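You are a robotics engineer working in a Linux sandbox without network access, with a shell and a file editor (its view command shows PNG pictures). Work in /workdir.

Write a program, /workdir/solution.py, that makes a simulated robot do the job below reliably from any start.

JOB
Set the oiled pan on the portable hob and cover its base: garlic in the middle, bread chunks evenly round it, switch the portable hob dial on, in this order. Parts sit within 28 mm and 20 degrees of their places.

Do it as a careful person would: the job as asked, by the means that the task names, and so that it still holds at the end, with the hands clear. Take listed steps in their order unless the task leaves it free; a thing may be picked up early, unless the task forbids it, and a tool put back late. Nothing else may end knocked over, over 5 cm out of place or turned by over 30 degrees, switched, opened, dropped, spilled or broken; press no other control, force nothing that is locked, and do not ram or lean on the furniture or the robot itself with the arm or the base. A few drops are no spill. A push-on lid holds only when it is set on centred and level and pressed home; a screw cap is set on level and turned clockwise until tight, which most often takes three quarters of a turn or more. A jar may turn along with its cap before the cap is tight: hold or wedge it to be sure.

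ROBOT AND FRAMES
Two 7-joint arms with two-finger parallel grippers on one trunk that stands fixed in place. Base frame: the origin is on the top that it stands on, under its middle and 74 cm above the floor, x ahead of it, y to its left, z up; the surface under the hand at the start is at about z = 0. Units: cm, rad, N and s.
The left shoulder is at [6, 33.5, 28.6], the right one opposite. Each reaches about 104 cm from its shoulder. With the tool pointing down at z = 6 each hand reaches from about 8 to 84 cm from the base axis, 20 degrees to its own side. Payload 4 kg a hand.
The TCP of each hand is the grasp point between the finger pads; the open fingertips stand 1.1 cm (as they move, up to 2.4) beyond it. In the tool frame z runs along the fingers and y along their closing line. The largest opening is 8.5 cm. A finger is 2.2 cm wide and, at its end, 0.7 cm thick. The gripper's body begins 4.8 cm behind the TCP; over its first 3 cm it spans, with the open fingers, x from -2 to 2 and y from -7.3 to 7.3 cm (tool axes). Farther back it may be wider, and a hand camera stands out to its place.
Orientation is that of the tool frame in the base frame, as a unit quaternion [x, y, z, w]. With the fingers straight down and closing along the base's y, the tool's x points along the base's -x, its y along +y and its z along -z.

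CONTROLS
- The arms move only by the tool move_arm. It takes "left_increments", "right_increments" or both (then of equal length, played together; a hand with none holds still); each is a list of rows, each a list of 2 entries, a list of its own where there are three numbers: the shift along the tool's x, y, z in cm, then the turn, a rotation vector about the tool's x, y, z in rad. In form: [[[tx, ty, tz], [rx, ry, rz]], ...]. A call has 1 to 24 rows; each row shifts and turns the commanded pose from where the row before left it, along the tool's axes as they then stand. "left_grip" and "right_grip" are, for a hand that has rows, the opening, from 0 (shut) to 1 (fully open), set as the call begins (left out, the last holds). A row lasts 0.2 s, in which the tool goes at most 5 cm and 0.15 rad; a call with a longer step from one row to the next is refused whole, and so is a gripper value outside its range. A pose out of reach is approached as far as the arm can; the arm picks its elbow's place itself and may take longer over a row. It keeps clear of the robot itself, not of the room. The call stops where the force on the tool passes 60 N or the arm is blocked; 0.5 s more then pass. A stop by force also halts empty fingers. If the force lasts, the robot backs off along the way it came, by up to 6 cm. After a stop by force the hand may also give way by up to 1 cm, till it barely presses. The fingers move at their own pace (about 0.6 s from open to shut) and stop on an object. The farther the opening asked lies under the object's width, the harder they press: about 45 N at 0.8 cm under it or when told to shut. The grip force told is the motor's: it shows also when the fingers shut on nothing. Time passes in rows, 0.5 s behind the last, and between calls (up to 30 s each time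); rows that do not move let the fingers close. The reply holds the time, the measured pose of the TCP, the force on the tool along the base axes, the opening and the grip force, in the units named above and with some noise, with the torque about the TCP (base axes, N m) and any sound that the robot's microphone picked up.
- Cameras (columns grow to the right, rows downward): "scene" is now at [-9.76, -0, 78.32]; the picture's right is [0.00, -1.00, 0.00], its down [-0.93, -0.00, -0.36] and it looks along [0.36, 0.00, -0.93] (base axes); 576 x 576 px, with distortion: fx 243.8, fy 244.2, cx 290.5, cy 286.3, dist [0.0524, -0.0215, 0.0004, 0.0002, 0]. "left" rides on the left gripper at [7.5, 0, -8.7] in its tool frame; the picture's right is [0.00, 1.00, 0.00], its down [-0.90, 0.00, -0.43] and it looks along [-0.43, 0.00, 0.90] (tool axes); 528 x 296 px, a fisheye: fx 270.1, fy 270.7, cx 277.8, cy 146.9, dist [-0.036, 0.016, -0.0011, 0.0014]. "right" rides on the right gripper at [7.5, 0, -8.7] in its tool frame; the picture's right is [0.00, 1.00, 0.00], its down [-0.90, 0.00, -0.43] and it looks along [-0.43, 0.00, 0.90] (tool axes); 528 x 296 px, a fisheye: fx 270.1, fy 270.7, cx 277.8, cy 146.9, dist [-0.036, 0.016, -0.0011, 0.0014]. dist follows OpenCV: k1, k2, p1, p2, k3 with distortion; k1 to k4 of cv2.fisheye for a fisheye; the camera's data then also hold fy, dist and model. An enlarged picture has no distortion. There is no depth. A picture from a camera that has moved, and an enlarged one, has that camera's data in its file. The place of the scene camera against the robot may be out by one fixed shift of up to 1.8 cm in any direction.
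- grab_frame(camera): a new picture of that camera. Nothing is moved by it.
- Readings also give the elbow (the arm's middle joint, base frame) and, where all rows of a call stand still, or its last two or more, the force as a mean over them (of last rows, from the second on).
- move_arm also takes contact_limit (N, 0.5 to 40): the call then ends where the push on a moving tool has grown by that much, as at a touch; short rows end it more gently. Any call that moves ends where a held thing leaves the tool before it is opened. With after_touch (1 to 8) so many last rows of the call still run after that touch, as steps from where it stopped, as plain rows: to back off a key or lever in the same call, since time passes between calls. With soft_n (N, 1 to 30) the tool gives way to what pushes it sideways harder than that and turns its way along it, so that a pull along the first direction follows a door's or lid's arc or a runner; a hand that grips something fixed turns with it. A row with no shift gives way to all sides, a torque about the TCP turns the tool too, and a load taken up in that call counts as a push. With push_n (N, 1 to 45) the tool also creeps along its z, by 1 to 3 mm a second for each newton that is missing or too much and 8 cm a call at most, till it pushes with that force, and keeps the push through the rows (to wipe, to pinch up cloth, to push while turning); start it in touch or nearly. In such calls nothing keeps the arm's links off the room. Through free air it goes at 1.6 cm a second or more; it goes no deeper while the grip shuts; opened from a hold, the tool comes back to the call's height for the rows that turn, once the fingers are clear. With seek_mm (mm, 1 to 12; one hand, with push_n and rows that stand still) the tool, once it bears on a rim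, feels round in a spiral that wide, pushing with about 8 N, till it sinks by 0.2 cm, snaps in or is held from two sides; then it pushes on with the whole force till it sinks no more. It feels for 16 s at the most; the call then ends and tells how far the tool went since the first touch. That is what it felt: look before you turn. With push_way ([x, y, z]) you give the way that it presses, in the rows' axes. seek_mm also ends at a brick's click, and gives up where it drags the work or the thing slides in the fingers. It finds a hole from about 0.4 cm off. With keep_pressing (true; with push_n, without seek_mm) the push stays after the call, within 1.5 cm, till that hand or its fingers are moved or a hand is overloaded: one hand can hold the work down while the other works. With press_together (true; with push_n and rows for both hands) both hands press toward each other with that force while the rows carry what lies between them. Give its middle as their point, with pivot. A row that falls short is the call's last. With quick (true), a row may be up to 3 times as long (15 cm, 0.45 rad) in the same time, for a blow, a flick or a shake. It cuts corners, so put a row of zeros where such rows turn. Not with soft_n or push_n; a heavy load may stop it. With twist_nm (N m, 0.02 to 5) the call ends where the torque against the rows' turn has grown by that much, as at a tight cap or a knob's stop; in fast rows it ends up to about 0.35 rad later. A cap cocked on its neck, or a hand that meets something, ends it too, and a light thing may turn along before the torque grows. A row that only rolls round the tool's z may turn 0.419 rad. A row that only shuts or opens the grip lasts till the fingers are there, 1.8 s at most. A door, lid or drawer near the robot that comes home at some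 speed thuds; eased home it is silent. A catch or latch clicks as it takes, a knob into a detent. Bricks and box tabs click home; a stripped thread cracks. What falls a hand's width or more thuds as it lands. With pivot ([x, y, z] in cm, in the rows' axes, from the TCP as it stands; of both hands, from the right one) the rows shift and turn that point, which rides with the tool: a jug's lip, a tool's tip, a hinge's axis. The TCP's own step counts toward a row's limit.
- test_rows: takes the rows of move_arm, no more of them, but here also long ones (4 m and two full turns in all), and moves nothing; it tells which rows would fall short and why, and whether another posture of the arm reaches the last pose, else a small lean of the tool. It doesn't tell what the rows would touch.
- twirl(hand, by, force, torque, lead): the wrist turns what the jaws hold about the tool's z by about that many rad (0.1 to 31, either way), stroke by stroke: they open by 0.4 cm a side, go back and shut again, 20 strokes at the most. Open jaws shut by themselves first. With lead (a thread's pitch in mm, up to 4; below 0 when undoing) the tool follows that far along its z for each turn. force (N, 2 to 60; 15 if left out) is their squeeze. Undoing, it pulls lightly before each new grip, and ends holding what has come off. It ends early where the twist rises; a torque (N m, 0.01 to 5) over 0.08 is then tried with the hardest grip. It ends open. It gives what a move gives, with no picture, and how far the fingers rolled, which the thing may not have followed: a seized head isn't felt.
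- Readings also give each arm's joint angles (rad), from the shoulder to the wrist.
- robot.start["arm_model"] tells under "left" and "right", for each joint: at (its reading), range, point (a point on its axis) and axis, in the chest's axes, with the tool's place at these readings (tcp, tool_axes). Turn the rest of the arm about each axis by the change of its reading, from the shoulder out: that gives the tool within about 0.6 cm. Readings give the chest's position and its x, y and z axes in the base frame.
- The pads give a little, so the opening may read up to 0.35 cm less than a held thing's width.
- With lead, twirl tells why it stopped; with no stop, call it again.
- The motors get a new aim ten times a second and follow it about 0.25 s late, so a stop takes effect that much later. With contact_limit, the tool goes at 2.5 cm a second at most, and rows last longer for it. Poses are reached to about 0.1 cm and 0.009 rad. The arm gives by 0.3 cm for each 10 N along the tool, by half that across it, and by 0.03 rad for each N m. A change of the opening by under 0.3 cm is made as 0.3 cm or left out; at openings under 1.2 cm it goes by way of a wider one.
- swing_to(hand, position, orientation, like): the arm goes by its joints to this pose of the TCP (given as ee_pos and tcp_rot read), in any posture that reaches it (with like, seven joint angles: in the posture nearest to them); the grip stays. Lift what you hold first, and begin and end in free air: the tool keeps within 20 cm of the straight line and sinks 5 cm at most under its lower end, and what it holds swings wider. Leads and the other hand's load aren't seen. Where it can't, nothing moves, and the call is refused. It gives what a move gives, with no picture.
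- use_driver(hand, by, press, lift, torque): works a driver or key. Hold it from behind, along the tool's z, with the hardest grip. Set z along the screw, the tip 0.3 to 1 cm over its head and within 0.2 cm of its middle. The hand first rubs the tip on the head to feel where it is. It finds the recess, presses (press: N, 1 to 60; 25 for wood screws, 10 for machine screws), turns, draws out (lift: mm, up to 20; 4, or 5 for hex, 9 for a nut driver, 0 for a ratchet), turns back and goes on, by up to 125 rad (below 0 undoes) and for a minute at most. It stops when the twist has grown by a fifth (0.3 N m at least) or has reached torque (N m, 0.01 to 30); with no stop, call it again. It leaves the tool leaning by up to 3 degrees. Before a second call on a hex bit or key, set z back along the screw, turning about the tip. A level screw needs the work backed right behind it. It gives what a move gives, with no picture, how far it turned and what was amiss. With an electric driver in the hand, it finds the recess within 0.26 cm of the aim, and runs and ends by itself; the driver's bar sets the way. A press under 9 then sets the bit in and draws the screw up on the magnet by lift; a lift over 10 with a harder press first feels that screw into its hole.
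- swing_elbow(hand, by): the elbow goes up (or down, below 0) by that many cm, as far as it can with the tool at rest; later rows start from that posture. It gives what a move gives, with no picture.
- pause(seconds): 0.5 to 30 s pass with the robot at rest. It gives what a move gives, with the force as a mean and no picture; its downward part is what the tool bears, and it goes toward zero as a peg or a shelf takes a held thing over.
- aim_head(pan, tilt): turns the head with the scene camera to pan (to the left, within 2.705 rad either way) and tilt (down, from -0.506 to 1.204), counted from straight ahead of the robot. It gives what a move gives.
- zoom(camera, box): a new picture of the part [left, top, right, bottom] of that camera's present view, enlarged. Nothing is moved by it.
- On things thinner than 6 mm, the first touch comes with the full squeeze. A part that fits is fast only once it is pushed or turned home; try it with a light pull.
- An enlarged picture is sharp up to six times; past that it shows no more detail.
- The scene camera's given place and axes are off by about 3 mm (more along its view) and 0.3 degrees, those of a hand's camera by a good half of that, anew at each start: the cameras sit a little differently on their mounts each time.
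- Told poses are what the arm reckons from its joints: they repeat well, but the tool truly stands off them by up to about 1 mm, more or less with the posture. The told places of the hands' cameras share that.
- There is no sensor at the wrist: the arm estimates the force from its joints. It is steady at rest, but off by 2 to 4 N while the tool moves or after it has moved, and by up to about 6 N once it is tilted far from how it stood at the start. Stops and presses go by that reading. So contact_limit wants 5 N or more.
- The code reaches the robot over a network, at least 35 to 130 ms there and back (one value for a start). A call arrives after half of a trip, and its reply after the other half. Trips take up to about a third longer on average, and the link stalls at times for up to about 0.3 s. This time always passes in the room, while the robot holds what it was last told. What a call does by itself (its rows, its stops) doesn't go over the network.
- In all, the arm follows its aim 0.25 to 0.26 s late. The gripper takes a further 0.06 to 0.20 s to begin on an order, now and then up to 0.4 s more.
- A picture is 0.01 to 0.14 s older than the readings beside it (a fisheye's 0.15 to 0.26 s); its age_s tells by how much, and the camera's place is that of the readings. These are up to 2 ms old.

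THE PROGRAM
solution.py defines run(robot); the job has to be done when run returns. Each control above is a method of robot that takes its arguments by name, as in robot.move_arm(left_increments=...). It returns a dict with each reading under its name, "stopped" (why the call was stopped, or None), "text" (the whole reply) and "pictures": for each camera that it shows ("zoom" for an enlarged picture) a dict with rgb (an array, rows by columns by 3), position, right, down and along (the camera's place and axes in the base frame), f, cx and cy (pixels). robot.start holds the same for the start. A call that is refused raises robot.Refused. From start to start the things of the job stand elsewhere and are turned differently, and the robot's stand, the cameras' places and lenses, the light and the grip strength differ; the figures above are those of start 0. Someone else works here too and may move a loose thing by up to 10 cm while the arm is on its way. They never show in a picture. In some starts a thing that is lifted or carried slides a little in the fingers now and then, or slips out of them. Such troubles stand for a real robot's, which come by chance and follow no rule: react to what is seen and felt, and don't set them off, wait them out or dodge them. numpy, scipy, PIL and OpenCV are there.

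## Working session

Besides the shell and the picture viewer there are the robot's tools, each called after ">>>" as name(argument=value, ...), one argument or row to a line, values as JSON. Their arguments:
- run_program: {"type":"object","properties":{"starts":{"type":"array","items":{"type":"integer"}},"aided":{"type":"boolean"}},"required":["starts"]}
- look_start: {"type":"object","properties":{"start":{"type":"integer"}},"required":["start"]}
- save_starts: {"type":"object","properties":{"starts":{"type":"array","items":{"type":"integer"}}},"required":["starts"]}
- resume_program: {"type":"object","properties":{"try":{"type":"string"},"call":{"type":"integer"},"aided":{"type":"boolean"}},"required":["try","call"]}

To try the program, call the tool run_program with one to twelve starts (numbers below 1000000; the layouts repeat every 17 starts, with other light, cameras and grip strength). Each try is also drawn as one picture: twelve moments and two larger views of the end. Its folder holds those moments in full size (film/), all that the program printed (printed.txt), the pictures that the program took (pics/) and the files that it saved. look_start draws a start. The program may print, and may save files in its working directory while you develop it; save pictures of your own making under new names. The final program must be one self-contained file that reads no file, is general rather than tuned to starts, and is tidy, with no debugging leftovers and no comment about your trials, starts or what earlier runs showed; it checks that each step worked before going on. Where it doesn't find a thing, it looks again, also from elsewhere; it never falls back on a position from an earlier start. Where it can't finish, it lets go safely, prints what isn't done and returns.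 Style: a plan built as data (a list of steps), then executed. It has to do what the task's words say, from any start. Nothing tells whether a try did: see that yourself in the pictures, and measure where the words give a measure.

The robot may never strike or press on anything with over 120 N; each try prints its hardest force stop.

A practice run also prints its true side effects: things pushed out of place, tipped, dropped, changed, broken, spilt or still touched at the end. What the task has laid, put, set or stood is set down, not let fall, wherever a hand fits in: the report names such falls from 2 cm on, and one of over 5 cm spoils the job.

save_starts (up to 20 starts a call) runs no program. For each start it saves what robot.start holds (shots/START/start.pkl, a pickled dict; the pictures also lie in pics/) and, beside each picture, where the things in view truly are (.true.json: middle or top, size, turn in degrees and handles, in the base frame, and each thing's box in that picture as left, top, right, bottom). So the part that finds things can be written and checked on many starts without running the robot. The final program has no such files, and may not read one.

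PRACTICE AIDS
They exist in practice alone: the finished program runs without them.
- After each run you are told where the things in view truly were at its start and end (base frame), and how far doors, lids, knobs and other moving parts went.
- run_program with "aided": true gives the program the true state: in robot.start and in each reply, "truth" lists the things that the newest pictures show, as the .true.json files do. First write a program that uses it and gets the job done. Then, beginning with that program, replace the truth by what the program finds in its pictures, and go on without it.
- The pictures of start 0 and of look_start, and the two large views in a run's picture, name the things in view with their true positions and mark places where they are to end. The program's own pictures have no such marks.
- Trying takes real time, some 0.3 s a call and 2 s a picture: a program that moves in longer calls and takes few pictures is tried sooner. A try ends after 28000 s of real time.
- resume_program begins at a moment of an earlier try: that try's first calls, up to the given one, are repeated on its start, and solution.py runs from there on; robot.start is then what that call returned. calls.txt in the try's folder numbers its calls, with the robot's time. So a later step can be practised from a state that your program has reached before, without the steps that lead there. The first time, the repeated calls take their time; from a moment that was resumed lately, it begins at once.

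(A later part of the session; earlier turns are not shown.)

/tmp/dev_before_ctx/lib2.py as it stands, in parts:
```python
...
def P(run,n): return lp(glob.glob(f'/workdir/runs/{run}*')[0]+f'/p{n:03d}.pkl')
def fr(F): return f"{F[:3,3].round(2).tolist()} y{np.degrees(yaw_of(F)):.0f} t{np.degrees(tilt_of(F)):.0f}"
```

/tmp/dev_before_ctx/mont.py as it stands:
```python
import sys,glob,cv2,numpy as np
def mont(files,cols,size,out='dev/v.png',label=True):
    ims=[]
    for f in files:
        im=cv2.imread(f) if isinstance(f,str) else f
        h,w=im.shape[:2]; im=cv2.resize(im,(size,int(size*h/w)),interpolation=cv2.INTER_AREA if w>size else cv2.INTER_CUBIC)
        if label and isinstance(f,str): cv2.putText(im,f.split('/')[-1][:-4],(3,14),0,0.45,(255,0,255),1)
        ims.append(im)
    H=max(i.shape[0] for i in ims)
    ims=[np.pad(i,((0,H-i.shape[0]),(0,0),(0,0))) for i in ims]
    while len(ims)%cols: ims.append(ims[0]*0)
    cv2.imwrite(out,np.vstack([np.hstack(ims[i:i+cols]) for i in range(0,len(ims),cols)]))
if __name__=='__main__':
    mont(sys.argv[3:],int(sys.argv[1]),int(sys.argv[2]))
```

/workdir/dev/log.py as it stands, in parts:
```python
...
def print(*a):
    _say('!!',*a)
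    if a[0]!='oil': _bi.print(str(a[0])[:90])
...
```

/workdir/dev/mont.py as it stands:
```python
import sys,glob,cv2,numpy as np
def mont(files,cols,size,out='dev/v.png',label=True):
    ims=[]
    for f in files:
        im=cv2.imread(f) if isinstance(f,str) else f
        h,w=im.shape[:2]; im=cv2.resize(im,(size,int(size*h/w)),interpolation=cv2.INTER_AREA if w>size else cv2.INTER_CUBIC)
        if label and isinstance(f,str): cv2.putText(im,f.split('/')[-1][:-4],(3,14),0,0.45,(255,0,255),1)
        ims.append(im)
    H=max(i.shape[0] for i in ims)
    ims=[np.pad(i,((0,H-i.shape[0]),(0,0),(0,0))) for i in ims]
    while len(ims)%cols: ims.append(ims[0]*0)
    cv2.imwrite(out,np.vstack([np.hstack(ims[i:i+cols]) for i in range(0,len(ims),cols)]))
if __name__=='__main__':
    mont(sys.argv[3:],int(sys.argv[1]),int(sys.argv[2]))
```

```bash
cd /workdir && cat dev/p1_geom.py dev/p5_scene.py; cat dev/log.py dev/lib2.py dev/ed.py dev/build.sh
```

```text
# ------------------------------------------------------------------ poses and pictures

UP = np.array([0.0, 0.0, 1.0])


class Trouble(Exception):
    """A move or a look did not give what it should."""


def pose(place=(0, 0, 0), rotation=np.eye(3)):
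    """One pose, or one for each of many places, as 4 x 4 matrices."""
    result = np.tile(np.eye(4), (*np.shape(place)[:-1], 1, 1))
    result[..., :3, :3], result[..., :3, 3] = rotation, place
    return result


def spin(axis, angle):
    """The poses that turn about the x (0), y (1) or z (2) axis."""
    a, b = (axis + 1) % 3, (axis + 2) % 3
    result = np.tile(np.eye(4), (*np.shape(angle), 1, 1))
    result[..., a, a] = result[..., b, b] = np.cos(angle)
    result[..., b, a], result[..., a, b] = np.sin(angle), -np.sin(angle)
    return result


def upright(place, yaw):
    return pose(place) @ spin(2, yaw)


def downward(place, yaw, pitch=0.0):
    """A tool pose with the fingers down, the camera on the side of yaw, and the fingers pitched towards it."""
    return upright(place, yaw) @ spin(0, np.pi) @ spin(1, pitch)


def raised(frame, height):
    return pose(np.multiply.outer(height, UP)) @ frame


def backed(tool, distance):
    return tool @ pose(np.multiply.outer(distance, -UP))


def carry(frames, points):
    """Points given in one or many frames, in the axes that those frames stand in."""
    return points @ np.swapaxes(frames[..., :3, :3], -1, -2) + frames[..., None, :3, 3]


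def heading(angle):
    return np.stack([np.cos(angle), np.sin(angle), 0 * angle], -1)


def yaw_of(frame):
    return np.arctan2(frame[1, 0], frame[0, 0])


def tilt_of(frames):
    return np.arccos(np.clip(frames[..., 2, 2], -1, 1))


def wrapped(angle):
    return (angle + np.pi) % (2 * np.pi) - np.pi


def lattice(xs, ys):
    """A grid of points on the plane z = 0."""
    return np.dstack([*np.meshgrid(xs, ys), np.zeros((len(ys), len(xs)))])


def turns(count):
    return np.arange(count) * 2 * np.pi / count


def length(vectors):
    return np.linalg.norm(vectors, axis=-1)


def apart(a, b):
    """Distance and angle between two poses."""
    cosine = (np.trace(a[:3, :3].T @ b[:3, :3]) - 1) / 2
    return length(a[:3, 3] - b[:3, 3]), np.arccos(np.clip(cosine, -1, 1))


def between(a, b, share):
    turn = Rotation.from_matrix(a[:3, :3].T @ b[:3, :3]).as_rotvec()
    return pose(a[:3, 3] + share * (b[:3, 3] - a[:3, 3]), a[:3, :3] @ Rotation.from_rotvec(share * turn).as_matrix())


class Picture:
    """A hand camera's picture, with the geometry that links its pixels to the base frame."""

    def __init__(self, data):
        self.rgb = data.get("rgb")
        self.eye = np.array(data["position"], float)
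        self.axes = np.array([data["right"], data["down"], data["along"]], float)
        self.focal = np.array([data["f"], data.get("fy", data["f"])])
        self.middle = np.array([data["cx"], data["cy"]])
        self.bend = data["dist"] if data.get("model") == "fisheye" else None

    def pixels(self, points):
        local = (points - self.eye) @ self.axes.T
        if self.bend is None:
            return self.middle + self.focal * local[..., :2] / local[..., 2:]
        radius = length(local[..., :2]) + 1e-9
        angle = np.arctan2(radius, local[..., 2])
        bent = angle * np.polyval([*self.bend[::-1], 1], angle ** 2)
        return self.middle + self.focal * local[..., :2] * (bent / radius)[..., None]

    def ground(self, pixels, level):
        """Where pixels of an enlarged picture lie on a level plane."""
        rays = (pixels - self.middle) / self.focal @ self.axes[:2] + self.axes[2]
        return self.eye + rays * (level - self.eye[2]) / np.minimum(rays[..., 2:], -1e-3)

    def shows(self, points, border=0.0):
        at = self.pixels(points)
        ahead = (points - self.eye) @ self.axes[2] > 0.6 * length(points - self.eye)
        return ahead & (at >= border).all(-1) & (at <= np.array(self.rgb.shape[1::-1]) - 1 - border).all(-1)

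    def around(self, point, radius, pixel):
        """The part of an enlarged picture round a point, reduced to pixels of that size where it is finer."""
        scale = self.focal[0] / length(point - self.eye)
        low, high = (np.clip(self.pixels(point) + side * radius * scale, 0, self.rgb.shape[1::-1]).astype(int) for side in (-1, 1))
        size = np.rint((high - low) * min(1, 1 / (pixel * scale))).astype(int)
        part, factor = copy(self), size / (high - low)
        part.rgb = cv2.resize(self.rgb[low[1]:high[1], low[0]:high[0]], size.tolist(), interpolation=cv2.INTER_AREA)
        part.focal, part.middle = self.focal * factor, (self.middle - low + 0.5) * factor - 0.5
        return part

    def sample(self, image, points):
        """The image, which has this picture's size, where a grid of points falls in it."""
        at = self.pixels(points).astype(np.float32)
        return cv2.remap(image, at[..., 0], at[..., 1], cv2.INTER_LINEAR)


# ------------------------------------------------------------------ solids, as functions that tell how far off points are

def beyond(excess):
    return length(np.maximum(excess, 0)) + np.minimum(excess.max(-1), 0)


def block(frame, low, high):
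    back, middle, half = inv(frame), np.add(low, high) / 2, np.subtract(high, low) / 2
    return lambda points: beyond(np.abs(carry(back, points) - middle) - half)


def column(foot, radius, top):
    return lambda points: beyond(np.stack([length(points[..., :2] - foot[:2]) - radius, points[..., 2] - top], -1))


def off_segment(points, a, b):
    along = np.subtract(b, a)
    share = np.clip((points - a) @ along / (along @ along), 0, 1)
    return length(points - a - share[..., None] * along)


def clearance(solids, balls):
    """The least gap between the solids and balls (x, y, z, radius), over the balls' last axis."""
    return np.min([(solid(balls[..., :3]) - balls[..., 3]).min(-1) for solid in solids], axis=0)


def carry_balls(frames, balls):
    centres = carry(frames, balls[..., :3])
    return np.concatenate([centres, np.broadcast_to(balls[..., 3:], centres[..., :1].shape)], -1)


# ------------------------------------------------------------------ finding the hob, the pan, the board and the leaflet

def match(pictures, feature, pattern, size, middle, reach, step, yaws=(0.0,)):
    """The level pose near a point at which a feature is most where a pattern is +1 and least where it is -1."""
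    ticks, span = (step * np.arange(-count, count + 1) for count in (round(size / step), round(reach / step) + round(size / step)))
    grid = middle + lattice(span, span)
    seen = [picture.shows(grid) for picture in pictures]
    layers = [feature(picture.sample(picture.rgb, grid)) * mask for picture, mask in zip(pictures, seen)]
    field = (np.sum(layers, axis=0) / np.maximum(np.sum(seen, axis=0), 1)).astype(np.float32)
    best = None, -np.inf
    for yaw in yaws:
        signs = pattern(*np.moveaxis(carry(spin(2, -yaw), lattice(ticks, ticks)), -1, 0)[:2])
        kernel = (signs > 0) / (signs > 0).sum() - (signs < 0) / (signs < 0).sum()
        _, score, _, (across, down) = cv2.minMaxLoc(cv2.matchTemplate(field, kernel.astype(np.float32), cv2.TM_CCORR))
        if score > best[1]:
            best = upright(grid[down + len(ticks) // 2, across + len(ticks) // 2], yaw), score
    return best


def rim_of(value, inner, edge, outer):
    return 1.0 * ((inner <= value) & (value < edge)) - ((edge <= value) & (value < outer))


def ramp(value, low, high):
    return np.clip((value - np.float32(low)) / (high - low), 0, 1)


def table_tone(pictures):
    """The tones of the bare table, which is the brightest large thing in view."""
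    grid = lattice(np.arange(12, 48, 0.5), np.arange(-45, 45, 0.5))
    tone = np.vstack([tones(picture.sample(picture.rgb, grid))[picture.shows(grid)] for picture in pictures])
    return np.median(tone[tone[:, 2] > np.percentile(tone[:, 2], 70)], axis=0)


def find_hob(pictures):
    """The frame in the middle of the hob's white ring, turned so that the dial is where it belongs."""
    def thin_line(rgb):
        return ramp(cv2.morphologyEx(tones(rgb)[..., 2], cv2.MORPH_TOPHAT, np.ones((5, 5))), 0.1, 0.6)

    ring, clear = match(pictures, thin_line, lambda x, y: rim_of(abs(np.hypot(x, y) - RING_RADIUS), 0, 0.25, 0.8),
                        10, np.array([35, 0, HOB_TOP]), 35, 0.2)
    hob, bright = match(pictures, lambda rgb: ramp(rgb[..., 1], 50, 110),
                        lambda x, y: rim_of(np.hypot(x - DIAL[0], y - DIAL[1]), 0, DIAL_RADIUS, 2.6),
                        19, ring[:3, 3] + DIAL[2] * UP, 0, 0.2, turns(240))
    return raised(hob, -DIAL[2]) if clear > 0.2 and bright > 0.3 else None


def find_dial(picture, near):
    """The frame on the dial's top, with x along its red pointer."""
    top, bright = match([picture], lambda rgb: ramp(rgb[..., 1], 45, 80),
                        lambda x, y: rim_of(np.hypot(x, y), 0.7 * DIAL_RADIUS, DIAL_RADIUS, 1.25 * DIAL_RADIUS),
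                        2.2, near, 1.5, 0.03)
    dial, red = match([picture], lambda rgb: ramp(tones(rgb)[..., 0], 0.15, 0.5),
                      lambda x, y: rim_of(abs(y), 0, 0.12, 0.5) * (abs(x - 0.9) < 0.4), 1.5, top[:3, 3], 0, 0.03, turns(180))
    return dial if bright > 0.3 and red > 0.15 else None


def find_oil(pictures, white, near, reach):
    """The middle of the oil in a pan that stands near a point, and how well it is seen."""
    def olive(rgb):
        tone = tones(rgb, white)
        return ramp(tone[..., 1] - 1.5 * abs(tone[..., 0]), 0.1, 0.25)

    return match(pictures, olive, lambda x, y: rim_of(np.hypot(x, y), OIL_RADIUS - 1.2, OIL_RADIUS, OIL_RADIUS + 1.2),
                 10, near + PAN_FLOOR * UP, reach, max(0.08, reach / 150))


def find_pan(pictures, white, near, reach):
    """The frame under the middle of the pan's base, with x along its handle."""
    oil, oily = find_oil(pictures, white, near, reach)
    pan, dark = match(pictures, lambda rgb: 1 - ramp(rgb[..., 1], 45, 80),
                      lambda x, y: rim_of(abs(y), 0, 1.0, 2.4) * (abs(x - 19) < 4),
                      24, oil[:3, 3] + (HANDLE[:, 2].mean() - PAN_FLOOR) * UP, 0, 0.25, turns(180))
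    return raised(pan, near[2] - pan[2, 3]) if oily > 0.3 and dark > 0.25 else None


def find_board(pictures, white):
    """The frame on the middle of the board's top."""
    def search(near, reach, step, yaws):
        return match(pictures, lambda rgb: ramp(tones(rgb, white)[..., 0], 0.1, 0.3),
                     lambda x, y: rim_of(np.maximum(abs(x), abs(y)), BOARD_HALF - 2, BOARD_HALF, BOARD_HALF + 2),
                     20, near, reach, step, yaws)

    board, _ = search(np.array([35, -15, BOARD_TOP]), 40, 0.5, turns(72)[:18])
    board, brown = search(board[:3, 3], 1.2, 0.15, yaw_of(board) + np.linspace(-0.06, 0.06, 13))
    return board if brown > 0.35 else None


def find_leaflet(pictures):
    """The frame at the middle of the leaflet's foot, z up its face: the sloping plane on which the pictures agree."""
    face = np.roll(lattice(np.arange(-70, 50, 0.25), np.arange(0.5, 9, 0.25)), 1, axis=-1)
    window = np.ones(int(8 * LEAFLET_HALF))
    best = None, 0.0
    for ahead in np.arange(38, 68, 0.4):
        for yaw in np.linspace(-0.12, 0.12, 9):
            frame = upright((ahead, -25, 0), yaw) @ spin(1, LEAFLET_LEAN) @ pose((0, 25, 0))
            points = carry(frame, face)
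            layers = [tones(picture.sample(picture.rgb, points))[..., 2] for picture in pictures]
            layers = np.array([np.tanh(6 * (layer - blurred(layer, 2.5))) * picture.shows(points, 3)
                               for layer, picture in zip(layers, pictures)])
            agree = np.convolve((layers.sum(0) ** 2 - (layers ** 2).sum(0)).mean(0), window / len(window), "same")
            if agree.max() > best[1]:
                best = frame @ pose((0, face[0, agree.argmax(), 1], 0)), agree.max()
    return best[0] if best[1] > 0.2 else None


# ---- development logging
import pickle as _pk, time as _tm, traceback as _tb
_run=run; _N=[0]; _S={}
import builtins as _bi
def _say(*a): _bi.print(f"[{_S.get('t',0):.0f}]",*a,file=open('log.txt','a'))
def print(*a):
    _say('!!',*a)
    if a[0]!='oil': _bi.print(str(a[0])[:90])
def _f(F): return f"{F[:3,3].round(2).tolist()} y{np.degrees(yaw_of(F)):.0f} t{np.degrees(tilt_of(F)):.0f}"
def _true(name,P):
    T=[t for t in _S.get('truth',[]) if t['name']==name]
    if not T: return ''
    t=min(T,key=lambda t:length(P-t['centre'])); return f" TRUE {t['centre']} y{t.get('yaw')} t{t.get('tilt')}"
class _Spy:
    def __init__(s,r):
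        s.r=r; s.start=dict(r.start); s.Refused=r.Refused
        if s.start.get('time',0)>1:
            s.start.update(r.pause(seconds=.5)); s.start['pictures']={a:r.grab_frame(camera=a)['pictures'][a] for a in('left','right')}
            if 'arm_model' not in s.start: s.start['arm_model']=_pk.load(open('/workdir/shots/7/start.pkl','rb'))['arm_model']
    def __getattr__(s,n):
        def call(**k):
            o=getattr(s.r,n)(**k); _S['t']=o.get('time',_S.get('t',0)); _S['n']=_S.get('n',0)+1
            if o.get('truth'): _S['truth']=o['truth']
            if o.get('stopped'): _say('STOP',o['stopped'][11:].split(';')[0][:70]); _S['stops']=_S.get('stops',0)+1
            if n in('zoom','grab_frame'):
                _N[0]+=1; p=dict(list(o['pictures'].values())[0]); c=_S.get('cook'); a=getattr(c,k['camera'])
                p['rgb']=cv2.imencode('.png',p['rgb'])[1] if _S.get('keep',1) else None
                p.update(truth=o.get('truth'),who=[f.name for f in _tb.extract_stack()][-6:-1],tool=a.pose,opening=a.opening,shift=a.lens_shift.copy(),white=c.white.get(a),t=_S['t'],
                         held=c.load and (c.load.part.kind.name,c.load.grip),hob=c.room.hob,pan=c.room.pan)
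                _pk.dump(p,open(f'p{_N[0]:03d}.pkl','wb'))
            if n in('swing_to',) and 0: _say(n,np.round(o[k['hand']+'_joint angles'],2).tolist())
            return o
        return call
def _wrap(cls,name,after):
    f=getattr(cls,name)
    def g(self,*a,**k):
        t=_tm.process_time(); r=f(self,*a,**k); m=after(self,r,*a); d=_tm.process_time()-t
        if m: _say(name,m,f'({d:.0f}s)' if d>4 else '')
        return r
    setattr(cls,name,g)
_q0=quality
def quality(s,f): _S['q']=q=_q0(s,f); return q
_i0=Cook.__init__
def _init(s,r): _i0(s,r); _S['cook']=s
Cook.__init__=_init
_wrap(Cook,'examine',lambda c,r,p:f"{_f(p.frame)} q{_S['q']:.2f} p{_N[0]}"+_true(p.kind.name,p.frame[:3,3]))
_wrap(Cook,'glance',lambda c,r,p:f"{r} {_f(p.frame)} q{_S['q']:.2f} p{_N[0]}"+_true(p.kind.name,p.frame[:3,3]))
_wrap(Cook,'pick',lambda c,r,m:f"cost {m.cost:.1f} w{m.width:.2f} gap {m.gap} slant {np.degrees(np.pi-tilt_of(c.right.pose)):.0f} {' '.join(_S['g'][-2:])}{'' if m.lifted else ' DRAG'} goal {_f(m.goal)} call {_S['n']}")
def _held(c,r):
    F=c.right.pose@inv(c.load.grip)
    return f"{r} F{c.right.reading('grasp_force')} {_f(F)}"+_true(c.load.part.kind.name,F[:3,3])
_wrap(Cook,'holds',_held)
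_e0=Cook.examine
def _ex(c,p):
    try: _e0(c,p)
    except Trouble: _say('examine FAILED',_f(p.frame),f"q{_S['q']:.2f} p{_N[0]}"+_true(p.kind.name,p.frame[:3,3])); raise
Cook.examine=_ex
_wrap(Cook,'measure_pan',lambda c,r,*a:r and _f(c.room.pan)+_true('oiled pan',c.room.pan[:3,3]) or 'NONE')
_wrap(Cook,'look_at_dial',lambda c,r,*a:_f(r)+f" shift {c.right.lens_shift.round(2)}"+_true('portable hob dial',r[:3,3]))
_wrap(Cook,'lower_pan',lambda c,r,*a:_f(c.room.pan))
_s0=Cook.survey
def _sv(c):
    t=_tm.process_time(); _s0(c); r=c.room
    _say('survey',f'({_tm.process_time()-t:.0f}s) shift',c.right.lens_shift.round(2),'hob',_f(r.hob),'board',r.board is not None and _f(r.board),'leaflet',r.leaflet is not None and _f(r.leaflet),f"call {_S['n']}")
    print('   ',' | '.join(p.kind.name[0]+str(p.frame[:3,3].round(1).tolist())+f"y{np.degrees(yaw_of(p.frame)):.0f}"+(f" t{np.degrees(tilt_of(p.frame)):.0f}" if tilt_of(p.frame)>.05 else '') for p in r.parts))
Cook.survey=_sv
PLAN=[(s[0],getattr(Cook,s[1].__name__) if s[1].__name__ in('survey',) else s[1],*s[2:]) for s in PLAN]
_wrap(Arm,'grip',lambda a,r,o:_S.setdefault('g',[]).append(f'{o:.2f}>{a.opening}/{a.reading("grasp_force")}') or 0)
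def run(robot):
    t=_tm.time()
    try: _run(_Spy(robot))
    finally: _say('END real',round(_tm.time()-t),'cpu',round(_tm.process_time()),'pics',_N[0],'calls',_S['n'])
import pickle,glob,sys,os
src=''.join(open(f'/workdir/dev/{n}.py').read() for n in 'head p0_sizes p3_shapes p1_geom p2_arm p4_fit p5_scene p6_parts p7_room p8_job'.split())
exec(src)
sys.path.insert(0,'/workdir/dev')
from mont import mont
def show(ims,cols,size,out='/workdir/dev/v.png'):
    mont([np.ascontiguousarray(i[...,::-1]) if i.ndim==3 else np.dstack([i]*3) for i in ims],cols,size,out)
def lp(f):
    d=pickle.load(open(f,'rb'))
    if d['rgb'].ndim<3: d['rgb']=cv2.imdecode(d['rgb'],1)
    p=Picture(d); p.d=d
    if 'shift' in d: p.eye=p.eye+d['tool'][:3,:3]@d['shift']
    return p
def P(run,n): return lp(glob.glob(f'/workdir/runs/{run}*')[0]+f'/p{n:03d}.pkl')
def fr(F): return f"{F[:3,3].round(2).tolist()} y{np.degrees(yaw_of(F)):.0f} t{np.degrees(tilt_of(F)):.0f}"
def sub(f,old,new):
    f='/workdir/dev/'+f+'.py'; s=open(f).read(); assert s.count(old)==1,(f,old,s.count(old)); open(f,'w').write(s.replace(old,new))
def cut(f,a,b,new):
    f='/workdir/dev/'+f+'.py'; s=open(f).read(); i=s.index(a); j=s.index(b,i) if b else len(s); open(f,'w').write(s[:i]+new+s[j:])
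cd /workdir/dev; cat head.py p0_sizes.py p3_shapes.py p1_geom.py p2_arm.py p4_fit.py p5_scene.py p6_parts.py p7_room.py p8_job.py $(for x in "$@"; do echo $x.py; done) > ../solution.py; python -m py_compile ../solution.py && wc -l ../solution.py
```

```bash
cd /workdir && cat dev/p6_parts.py; ls runs/038_start20 | head -20; sed -n '95,112p;238,262p' runs/038_start20/calls.txt | cut -c1-260
```

```text
# ------------------------------------------------------------------ the two kinds of part

FINEST_PIXEL = 0.05
PART_GIVE, PUSH_RUN_UP = 0.25, 1.2


@dataclass
class Grips:
    """Tool poses in a part's frame, each with the part's width between the pads and with its drawback."""
    poses: np.ndarray
    widths: np.ndarray
    costs: np.ndarray

    def where(self, chosen):
        return Grips(self.poses[chosen], self.widths[chosen], self.costs[chosen])


def tips_from_above(point, count, low, high):
    """Poses of the fingertips, turned and leaning at random, and shifted from a point within bounds."""
    random = np.random.default_rng(0)
    leans = Rotation.from_rotvec(random.normal(0, 0.35, (count, 3)) * [1, 1, 0]).as_matrix()
    turned = pose(np.tile(point, (count, 1)), leans) @ downward((0, 0, 0), random.uniform(-np.pi, np.pi, count))
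    return turned @ pose(random.uniform(low, high, (count, 3)))


class Kind:
    """A kind of part: its hull, the turns at which it commonly rests, and the grips that hold it."""
    rests = [np.eye(4)]

    def __init__(self, corners):
        hull, random = ConvexHull(corners), np.random.default_rng(0)
        self.corners, self.planes = corners, hull.equations
        self.stand, self.radius = -corners[:, 2].min(), length(corners).max()
        shares = random.dirichlet([0.5] * 3, 700 // len(hull.simplices))
        self.skin = np.vstack([corners, *(shares @ corners[hull.simplices])])
        shallow = [(grip, width, cost + 1.5) for grip, width, cost in self.grips_on(np.maximum(corners, [-9, -9, -0.5]))
                   if grip[2, 2] < -0.7 and self.stand > 1]
        self.firm = Grips(*map(np.array, zip(*self.grips_on(corners), *shallow)))

    def grips_on(self, corners):
        """Grips whose pads meet opposite corners of a hull, across it rather than from tip to tip."""
        for yaw, roll in product(turns(24), np.radians(np.arange(-75, 91, 15))):
            axes = spin(2, yaw) @ spin(0, roll)
            local = corners @ axes[:3, :3]
            weights = np.exp(np.outer([-1, 1], local[:, 1]) / 0.12)
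            touches = weights @ local / weights.sum(1, keepdims=True)
            touches[:, 1] = local[:, 1].min(), local[:, 1].max()
            width, middle = np.ptp(local[:, 1]), touches.mean(0)
            skew = length(np.diff(touches[:, ::2], axis=0)[0]) / width
            if skew > self.most_skew or width > self.widest:
                continue
            for pitch, depth, aside in product(turns(24), (0.35, 0.6, 0.9, 1.3), (-0.45, 0, 0.45)):
                grip = axes @ pose(middle) @ spin(1, pitch) @ pose((aside, 0, depth - fingertip(width - 0.3)))
                yield grip, width, 4 * skew + 0.4 * length(middle) + 1.2 * max(0.9 - depth, 0) + 0.6 * abs(aside)

    def pinches(self, frame):
        """Grips from above on a part as it lies, found by trial: where it is hemmed in, a corner may have to do."""
        tips = inv(frame) @ tips_from_above(frame[:3, 3], 24000, (-1, 0, -0.5), (1, 0, 1.3))
        middles, widths, costs = np.hstack([self.between_pads(batch) for batch in np.split(tips, 24)])
        grips = tips @ pose(np.stack([0 * widths, middles, -fingertip(np.maximum(widths - 0.3, 0))], -1))
        return Grips(grips, widths, costs).where(costs < 3.5)

    def between_pads(self, tips):
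        """For fingertips at many poses: the middle and width of what the pads would hold, and how slippery that is."""
        local = carry(inv(tips), self.skin)
        outside = np.maximum(abs(local[..., 0]) - PAD_HALF_WIDTH, local[..., 2])
        outer, under, inner = (np.array([np.where(outside < margin, side * local[..., 1], -9) for side in (-1, 1)])
                               for margin in (0.25, 0, -0.35))
        weights = np.exp(under / 0.12)
        touches = np.einsum("snp,npk->snk", weights / weights.sum(-1, keepdims=True), local[..., ::2])
        (left, right), taper = outer.max(-1), (outer.max(-1) - inner.max(-1)).max(0) / 0.6
        skew = length(touches[0] - touches[1]) / np.maximum(left + right, 1)
        off_centre = length(touches.mean(0) - inv(tips)[:, [0, 2], 3])
        return np.array([(right - left) / 2, left + right, 4 * skew + 4 * taper + 0.5 * off_centre])

    def pushes(self, frame, tips, way):
        """Shut fingertips at many poses, moved along a way to just behind a part; a glancing touch is their drawback."""
        skin = carry(frame, self.skin)
        local, ahead = carry(inv(tips), skin), way @ tips[:, :3, :3]

        def meetings(margin):
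            half = np.array([PAD_HALF_WIDTH, SHUT / 2 + PAD_THICKNESS, PAD_LENGTH]) - margin
            bounds = np.array([local + PAD_LENGTH * UP + side * half for side in (-1, 1)]) / ahead[:, None]
            enter, leave = bounds.min(0).max(-1), bounds.max(0).min(-1)
            return np.where(enter < leave, enter, 9 + 9 * margin)

        light, firm = meetings(0), meetings(0.25)
        weights = np.exp(-light / 0.15)
        touches = weights @ skin / weights.sum(1, keepdims=True) - frame[:3, 3]
        costs = 4 * (firm.min(1) - light.min(1)) - 1 + 3 * abs(touches @ np.cross(way, UP)) + 3 * np.maximum(touches[:, 2], 0)
        tools = pose(np.outer(light.min(1) - PUSH_RUN_UP, way)) @ backed(tips, fingertip(SHUT))
        return Grips(inv(frame) @ tools, np.full(len(tools), SHUT), costs)

    def solid(self, frame):
        planes = self.planes @ inv(frame)

        def distance(points):
            result = length(points - frame[:3, 3]) - self.radius
            close = result < 1.5
            result[close] = np.maximum(result[close], (points[close] @ planes[:, :3].T + planes[:, 3]).max(-1))
            return result + PART_GIVE
        return distance


class Chunk(Kind):
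    """Bread is known by its crumb and crust, pixel by pixel."""
    name, steepest, convincing, clearly_better = "bread chunk", np.pi / 2, 0.65, 1.06
    most_skew, widest, squeeze = 0.42, 4.3, 0.7

    def __init__(self):
        super().__init__(CHUNK_HULL)

    def evidence(self, rgb, white, visible):
        """Glare and deep shade within the bread look like specks of background; they count for nothing."""
        other, crumb, crust, cut = np.moveaxis(bread_shares(rgb, white), -1, 0)
        other = cv2.morphologyEx(other, cv2.MORPH_OPEN, cv2.getStructuringElement(cv2.MORPH_ELLIPSE, (21, 21)))
        gains = other + crumb + crust + cut, crumb + cut / 2 - other, crust - crumb - cut / 2, (cut - crumb) / 2
        return [row_sums(gain * visible) for gain in gains]

    def agreement(self, evidence, project, pixel):
        """How much of the picture each pose explains, and how much it could explain at best."""
        rim = outline(project(self.corners))
        most, total = (enclosed(sums, rim)[0] for sums in evidence[:2])
        for sums, face in zip(evidence[2:], (CHUNK_CRUST, CHUNK_CUT)):
            gain, area = enclosed(sums, project(face))
            total += gain * (area > 0)
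        return total * pixel ** 2 / 14, most * pixel ** 2 / 14

    def likely_pixels(self, rgb, white, pixel):
        return peaks(blurred(1 - bread_shares(rgb, white)[..., 0], 1.0 / pixel), 1.4 / pixel, 0.35, 14)


class Clove(Kind):
    """Garlic is as pale as the table, so it is known by its outline and by the brown stain on its root."""
    rests = [np.eye(4), spin(1, 0.2) @ spin(0, 2.67)]
    name, steepest, convincing, clearly_better = "garlic clove", 0.6, 0.8, 1.22
    most_skew, widest, squeeze = 0.7, 2.6, 1.0

    def __init__(self):
        super().__init__(np.array([[x, y + wide * np.cos(turn), max(z + high * np.sin(turn), CLOVE_FLAT)]
                                   for x, y, z, wide, high in CLOVE_SECTIONS for turn in turns(12)]))

    def evidence(self, rgb, white, visible):
        return (row_sums(visible), row_sums(unlike_garlic(rgb, white) * visible), edge_field(rgb) * visible[..., None],
                blurred(tones(rgb, white)[..., 0], 2))

    def agreement(self, evidence, project, pixel):
        """How much of the picture each pose explains, and how much it could explain at best."""
        rim = outline(project(self.corners))
        (seen, area), (unlike, _) = (enclosed(sums, rim) for sums in evidence[:2])
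        root, middle = cv2.remap(evidence[3], project(CLOVE_ROOT_AND_MIDDLE).astype(np.float32), None, cv2.INTER_LINEAR).T
        stain = np.interp(root - middle, [0.03, 0.12, 0.3, 0.4], [0, 0.15, 0.15, 0])
        return edge_support(evidence[2], rim) + stain - unlike / area, seen / area

    def likely_pixels(self, rgb, white, pixel):
        field, half = edge_field(rgb), int(2 / pixel)
        best = np.zeros(rgb.shape[:2], np.float32)
        for yaw in turns(36):
            rim = outline(carry(spin(2, yaw), self.corners)[None, :, :2] * [1, -1] / pixel)[0]
            edges = np.roll(rim, -1, 0) - rim
            doubled = 2 * np.arctan2(edges[:, 1], edges[:, 0])
            kernel = np.zeros((2 * half + 1, 2 * half + 1, 2), np.float32)
            np.add.at(kernel, tuple(np.rint(rim + edges / 2 + half).astype(int).T[::-1]),
                      heading(doubled)[:, :2] * length(edges)[:, None] / length(edges).sum())
            best = np.maximum(best, sum(cv2.filter2D(field[..., i], -1, kernel[..., i]) for i in range(2)))
        return peaks(best - blurred(unlike_garlic(rgb, white), 0.5 / pixel), 1.5 / pixel, 0.25, 3)


class Sight:
    """What one picture tells about the pose of a part near a point. Pixels on the covers tell nothing."""

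    def __init__(self, kind, picture, white, near, covers=()):
        self.kind, self.picture = kind, picture.around(near, kind.radius + 2.5, FINEST_PIXEL)
        self.pixel = length(near - picture.eye) / self.picture.focal[0]
        visible = np.ones(self.picture.rgb.shape[:2], np.uint8)
        for cover in covers:
            shown = cover[(cover - picture.eye) @ picture.axes[2] > 3]
            if len(shown) > 2:
                cv2.fillConvexPoly(visible, cv2.convexHull(self.picture.pixels(shown).astype(np.int32)), 0)
        self.evidence = kind.evidence(self.picture.rgb, white, visible.astype(np.float32))

    def agreement(self, frames):
        return self.kind.agreement(self.evidence, lambda points: self.picture.pixels(carry(frames, points)), self.pixel)


def explained(sights, frames):
    return np.mean([sight.agreement(frames)[0] for sight in sights], axis=0)


def quality(sights, frame):
    """The share of what is in view of a part that looks as it should at this pose."""
    total, most = np.sum([sight.agreement(frame[None]) for sight in sights], axis=0)[:, 0]
    return total / max(most, 0.4 * len(sights))


def fit_part(kind, sights, near, levels):
    """The pose of a part near a point: at rest on one of the levels, unless another pose is clearly better."""
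    def best_of(seeds, keep, spread):
        seeds = seeds[np.argsort(-explained(sights, seeds))[:keep]]
        tried, scores = polished(lambda frames: explained(sights, frames), seeds, spread)
        return tried[scores.argmax()], scores.max()

    random, count = np.random.default_rng(0), 3000
    places = near + random.normal(0, 0.35, (count, 3))
    angles = random.uniform(-1, 1, (count, 3)) * (np.pi, kind.steepest, np.pi)
    level = raised(upright(places * [1, 1, 0], angles[:, 0]), kind.stand + random.choice(levels, count))
    resting, resting_score = max((best_of(level @ rest, 6, [0.2, 0.2, 0.05, 0, 0, 0.15]) for rest in kind.rests), key=lambda fit: fit[1])
    free, free_score = best_of(np.array([resting, *pose(places, Rotation.from_euler("ZYX", angles).as_matrix())]), 17, [0.22] * 6)
    return free if free_score > resting_score * kind.clearly_better and tilt_of(free) > 0.12 else resting


def refit_part(sights, frame, spread):
    """A known pose, corrected by no more than the pictures call for."""
    def score(frames):
        shift, turn = length(frames[:, :3, 3] - frame[:3, 3]), 3 - np.einsum("nij,ij->n", frames[:, :3, :3], frame[:3, :3])
        return explained(sights, frames) - 0.03 * shift - 0.08 * np.sqrt(np.abs(turn))

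    tried, scores = polished(score, np.array([frame] * 6), spread)
    return tried[scores.argmax()]
calls.txt
film
film.png
log.txt
p001.pkl
p002.pkl
p003.pkl
p004.pkl
p005.pkl
p006.pkl
p007.pkl
p008.pkl
p009.pkl
p010.pkl
p011.pkl
p012.pkl
p013.pkl
p014.pkl
p015.pkl
p016.pkl
95 261.5 s move_arm
96 263.9 s move_arm
97 265.3 s move_arm
98 266.7 s move_arm
99 267.5 s move_arm
100 268.3 s move_arm
101 269.7 s move_arm
102 271.1 s move_arm
103 272.5 s move_arm
104 273.9 s move_arm
105 275.3 s move_arm
106 276.7 s move_arm
107 279.1 s move_arm
108 281.1 s move_arm
109 284.3 s move_arm
110 284.4 s grab_frame
111 287.0 s move_arm
112 287.1 s grab_frame
238 549.3 s move_arm
239 550.9 s move_arm
240 551.7 s move_arm
241 552.5 s move_arm
242 554.6 s move_arm
243 558.0 s move_arm
244 558.8 s move_arm
245 559.6 s move_arm
246 560.4 s move_arm
247 564.4 s move_arm
248 567.5 s swing_elbow
249 568.3 s move_arm
250 569.1 s move_arm
251 570.3 s move_arm
252 572.9 s move_arm
253 574.3 s move_arm
254 576.7 s move_arm
255 578.1 s move_arm
256 581.3 s move_arm
257 583.1 s move_arm
258 584.9 s move_arm
259 587.3 s move_arm
260 588.1 s move_arm
261 593.5 s move_arm
262 594.4 s move_arm
```

```bash
cd /workdir && cat > /tmp/a.py <<'E'
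exec(open('/workdir/dev/lib2.py').read())
for n in list(range(28,34))+list(range(76,92)):
    p=P('038_start20',n); d=p.d
    print(n, round(d['t']), d['who'][-4:], fr(d['tool']), d['opening'], p.rgb.shape)
E
OMP_NUM_THREADS=1 python /tmp/a.py; sed -n '88,98p' runs/038_start20/calls.txt; ls runs/038_start20/film; cat runs/038_start20/printed.txt | head
```

```text
28 231 ['g', 'examine', 'look_closely', 'zoom'] [23.38, -6.25, 13.94] y-40 t143 0.77 (528, 528, 3)
29 235 ['g', 'examine', 'look_closely', 'zoom'] [18.84, 2.31, 15.81] y60 t160 0.77 (528, 528, 3)
30 252 ['g', 'glance', 'look_closely', 'zoom'] [21.46, -1.7, 10.93] y14 t162 3.74 (528, 528, 3)
31 284 ['g', 'measure_pan', 'look_wide', 'look'] [43.45, 13.64, 38.76] y-0 t166 8.5 (296, 528, 3)
32 287 ['g', 'measure_pan', 'look_wide', 'look'] [23.35, 13.59, 38.79] y-0 t166 8.5 (296, 528, 3)
33 289 ['_sv', 'survey', 'look_wide', 'look'] [28.45, 13.91, 33.52] y0 t166 8.5 (296, 528, 3)
76 527 ['g', 'examine', 'look_closely', 'zoom'] [43.83, -19.01, 17.46] y-0 t160 8.47 (528, 528, 3)
77 546 ['g', 'glance', 'look_closely', 'zoom'] [35.92, -18.06, 11.86] y-16 t155 3.6 (528, 528, 3)
78 600 ['set_pan', 'find_pan', 'look_wide', 'look'] [38.86, 38.04, 33.62] y0 t166 8.5 (296, 528, 3)
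79 603 ['set_pan', 'find_pan', 'look_wide', 'look'] [18.71, 38.09, 33.62] y0 t165 8.5 (296, 528, 3)
80 608 ['g', 'measure_pan', 'look_wide', 'look'] [43.76, 13.09, 38.8] y-0 t166 8.5 (296, 528, 3)
81 613 ['g', 'measure_pan', 'look_wide', 'look'] [23.98, 13.27, 38.99] y0 t166 8.5 (296, 528, 3)
82 638 ['set_pan', 'find_pan', 'look_wide', 'look'] [38.77, 38.03, 33.57] y0 t166 8.5 (296, 528, 3)
83 641 ['set_pan', 'find_pan', 'look_wide', 'look'] [18.74, 38.03, 33.69] y-0 t166 8.5 (296, 528, 3)
84 646 ['g', 'measure_pan', 'look_wide', 'look'] [43.93, 13.21, 38.92] y0 t166 8.5 (296, 528, 3)
85 649 ['g', 'measure_pan', 'look_wide', 'look'] [23.78, 13.27, 38.98] y0 t166 8.5 (296, 528, 3)
86 675 ['set_pan', 'find_pan', 'look_wide', 'look'] [38.83, 38.0, 33.64] y0 t166 8.5 (296, 528, 3)
87 678 ['set_pan', 'find_pan', 'look_wide', 'look'] [18.75, 38.1, 33.62] y-0 t166 8.5 (296, 528, 3)
88 683 ['g', 'measure_pan', 'look_wide', 'look'] [43.77, 13.21, 39.02] y0 t166 8.5 (296, 528, 3)
89 685 ['g', 'measure_pan', 'look_wide', 'look'] [23.88, 13.31, 38.78] y-0 t166 8.5 (296, 528, 3)
90 710 ['set_pan', 'find_pan', 'look_wide', 'look'] [38.78, 38.0, 33.71] y0 t166 8.5 (296, 528, 3)
91 712 ['set_pan', 'find_pan', 'look_wide', 'look'] [18.77, 38.1, 33.69] y-0 t165 8.5 (296, 528, 3)
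88 252.2 s move_arm
89 252.3 s zoom
90 253.8 s move_arm
91 255.9 s move_arm
92 257.5 s move_arm
93 258.7 s move_arm
94 260.1 s move_arm
95 261.5 s move_arm
96 263.9 s move_arm
97 265.3 s move_arm
98 266.7 s move_arm
00_0s.png
01_34s.png
02_99s.png
03_130s.png
04_169s.png
05_250s.png
06_356s.png
07_441s.png
08_549s.png
09_683s.png
10_938s.png
11_1096s.png
   
lay a garlic clove in place 0: the fingers found no garlic clove
   
lay a garlic clove in place 0: a garlic clove is not where it was seen
   
lay a garlic clove in place 0: the right arm ended 6.4 cm and 1.63 rad short (None)
lay a garlic clove in place 0: the pan is not square on the ring
lay a garlic clove in place 0: the pan is not square on the ring
lay a garlic clove in place 0: the pan is not square on the ring
lay a garlic clove in place 0: the pan is not square on the ring
```

```bash
cd /workdir && cat > solution.py <<'E'
def run(robot):
    s=robot.start
    print(s['text'][:1500])
    print({k:v for k,v in s.items() if 'right' in k})
E
```

```text
(no output)
```

>>> resume_program(
  try="038_start20",
  call=243,
)

```text
start 20: the program ran to its end; ended at 558 s after 0 calls; force stops 1, the hardest at 60 N; side effects: class garlic is still touched; picture: runs/039_start20/film.png
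truly, at the start (base frame, cm): oiled pan middle [34.5, 46.7, 3.3], turned -133.0 degrees; garlic clove middle [23.1, -1.2, 0.8], turned 176.0 degrees; bread chunk middle [39.8, -30.7, 1.5], turned -115.0 degrees; bread chunk middle [24.1, -22.1, 3.1], turned 164.0 degrees; bread chunk middle [35.3, -7.5, 3.1], turned -6.0 degrees; bread chunk middle [49.7, -8.0, 2.0], turned 6.0 degrees; bread chunk middle [34.9, -22.7, 3.1], turned -4.0 degrees; bread chunk middle [19.1, -9.7, 1.5], turned -107.0 degrees; bread chunk middle [42.8, -14.9, 3.1], turned 91.0 degrees; bread chunk middle [32.1, -29.5, 1.5], turned -66.0 degrees; portable hob dial middle [23.8, 6.9, 6.3], turned to 0.0 degrees (shut 0.0, open 90.0); leaflet middle [62.4, -16.6, 13.3], turned -90.0 degrees; bread board middle [35.0, -15.1, 0.8], turned -90.0 degrees
truly, at the end (base frame, cm): oiled pan middle [35.3, 19.0, 8.5], turned -148.0 degrees; garlic clove middle [30.6, -19.2, 8.8], turned 117.0 degrees; bread chunk middle [39.8, -30.7, 1.5], turned -115.0 degrees; bread chunk middle [24.1, -22.1, 3.1], turned 164.0 degrees; bread chunk middle [35.3, -7.5, 3.1], turned -6.0 degrees; bread chunk middle [49.7, -8.0, 2.0], turned 6.0 degrees; bread chunk middle [34.9, -22.7, 3.1], turned -4.0 degrees; bread chunk middle [19.1, -9.7, 1.5], turned -107.0 degrees; bread chunk middle [43.7, -7.4, 3.1], turned 90.0 degrees; bread chunk middle [32.1, -29.5, 1.5], turned -66.0 degrees; portable hob dial middle [23.8, 6.9, 6.3], turned to 0.0 degrees (shut 0.0, open 90.0); bread board middle [35.0, -15.1, 0.8], turned -90.0 degrees; leaflet middle [62.4, -16.6, 13.3], turned -90.0 degrees
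truly, parts that move: portable hob dial turns from 0 (shut) to 90 (open) degrees: 0 at the start, 0 to 0 on the way, 0 at the end
time: 558.0
left_ee_pos: [20.84, 37.98, 33.62]
left_tcp_rot: [0.992, 0.001, 0.126, -0.001]
left_ft_force: [1.2, -1.5, -0.5]
left_moment: [0.24, 0.05, 0.03]
left_width: 3.01
left_grasp_force: 0.0
left_joint angles: [-0.206, -0.59, 0.133, 2.159, -0.003, 1.33, 0.325]
left_elbow: [-17.01, 28.71, 63.6]
right_ee_pos: [30.73, -19.42, 11.0]
right_tcp_rot: [0.836, -0.548, 0.003, -0.026]
right_ft_force: [0.8, 1.0, 1.1]
right_moment: [-0.07, 0.0, 0.03]
right_width: 2.13
right_grasp_force: 2.1
right_joint angles: [1.25, 1.557, 2.272, 2.377, 2.077, -2.051, -3.061]
right_elbow: [20.79, 6.4, 28.72]
right hand out of reach, approached as far as the arm can: row 13 (row 13: joint 6, 7 at its end (1 is at the shoulder); short by 0.5 cm and 0.07 rad)
right joints allow a turn about the tool's z of: [0.0, -6.283]
chest position: [0.01, 0.0, 28.58]
chest axes: [[1.0, 0.0, 0.0], [0.0, 1.0, 0.0], [0.0, 0.0, 1.0]]
head pan, tilt: [0.34, 1.052]
stops so far: 1, the hardest at 60 N
{'right_ee_pos': [30.73, -19.42, 11.0], 'right_tcp_rot': [0.836, -0.548, 0.003, -0.026], 'right_ft_force': [0.8, 1.0, 1.1], 'right_moment': [-0.07, 0.0, 0.03], 'right_width': 2.13, 'right_grasp_force': 2.1, 'right_joint angles': [1.25, 1.557, 2.272, 2.377, 2.077, -2.051, -3.061], 'right_elbow': [20.79, 6.4, 28.72], 'right hand out of reach, approached as far as the arm can': 'row 13 (row 13: joint 6, 7 at its end (1 is at the shoulder); short by 0.5 cm and 0.07 rad)', "right joints allow a turn about the tool's z of": [0.0, -6.283]}
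```

```bash
cd /workdir && rm -f dev/v.png && python - <<'E'
import cv2,sys
sys.path.insert(0,'dev')
from mont import mont
ims=[cv2.imread(f'runs/038_start20/film/{n}.png') for n in ('04_169s','05_250s','06_356s','07_441s','08_549s','09_683s')]
print(ims[0].shape)
mont(ims,3,480,'dev/v.png')
E
```

```text
(400, 640, 3)
```

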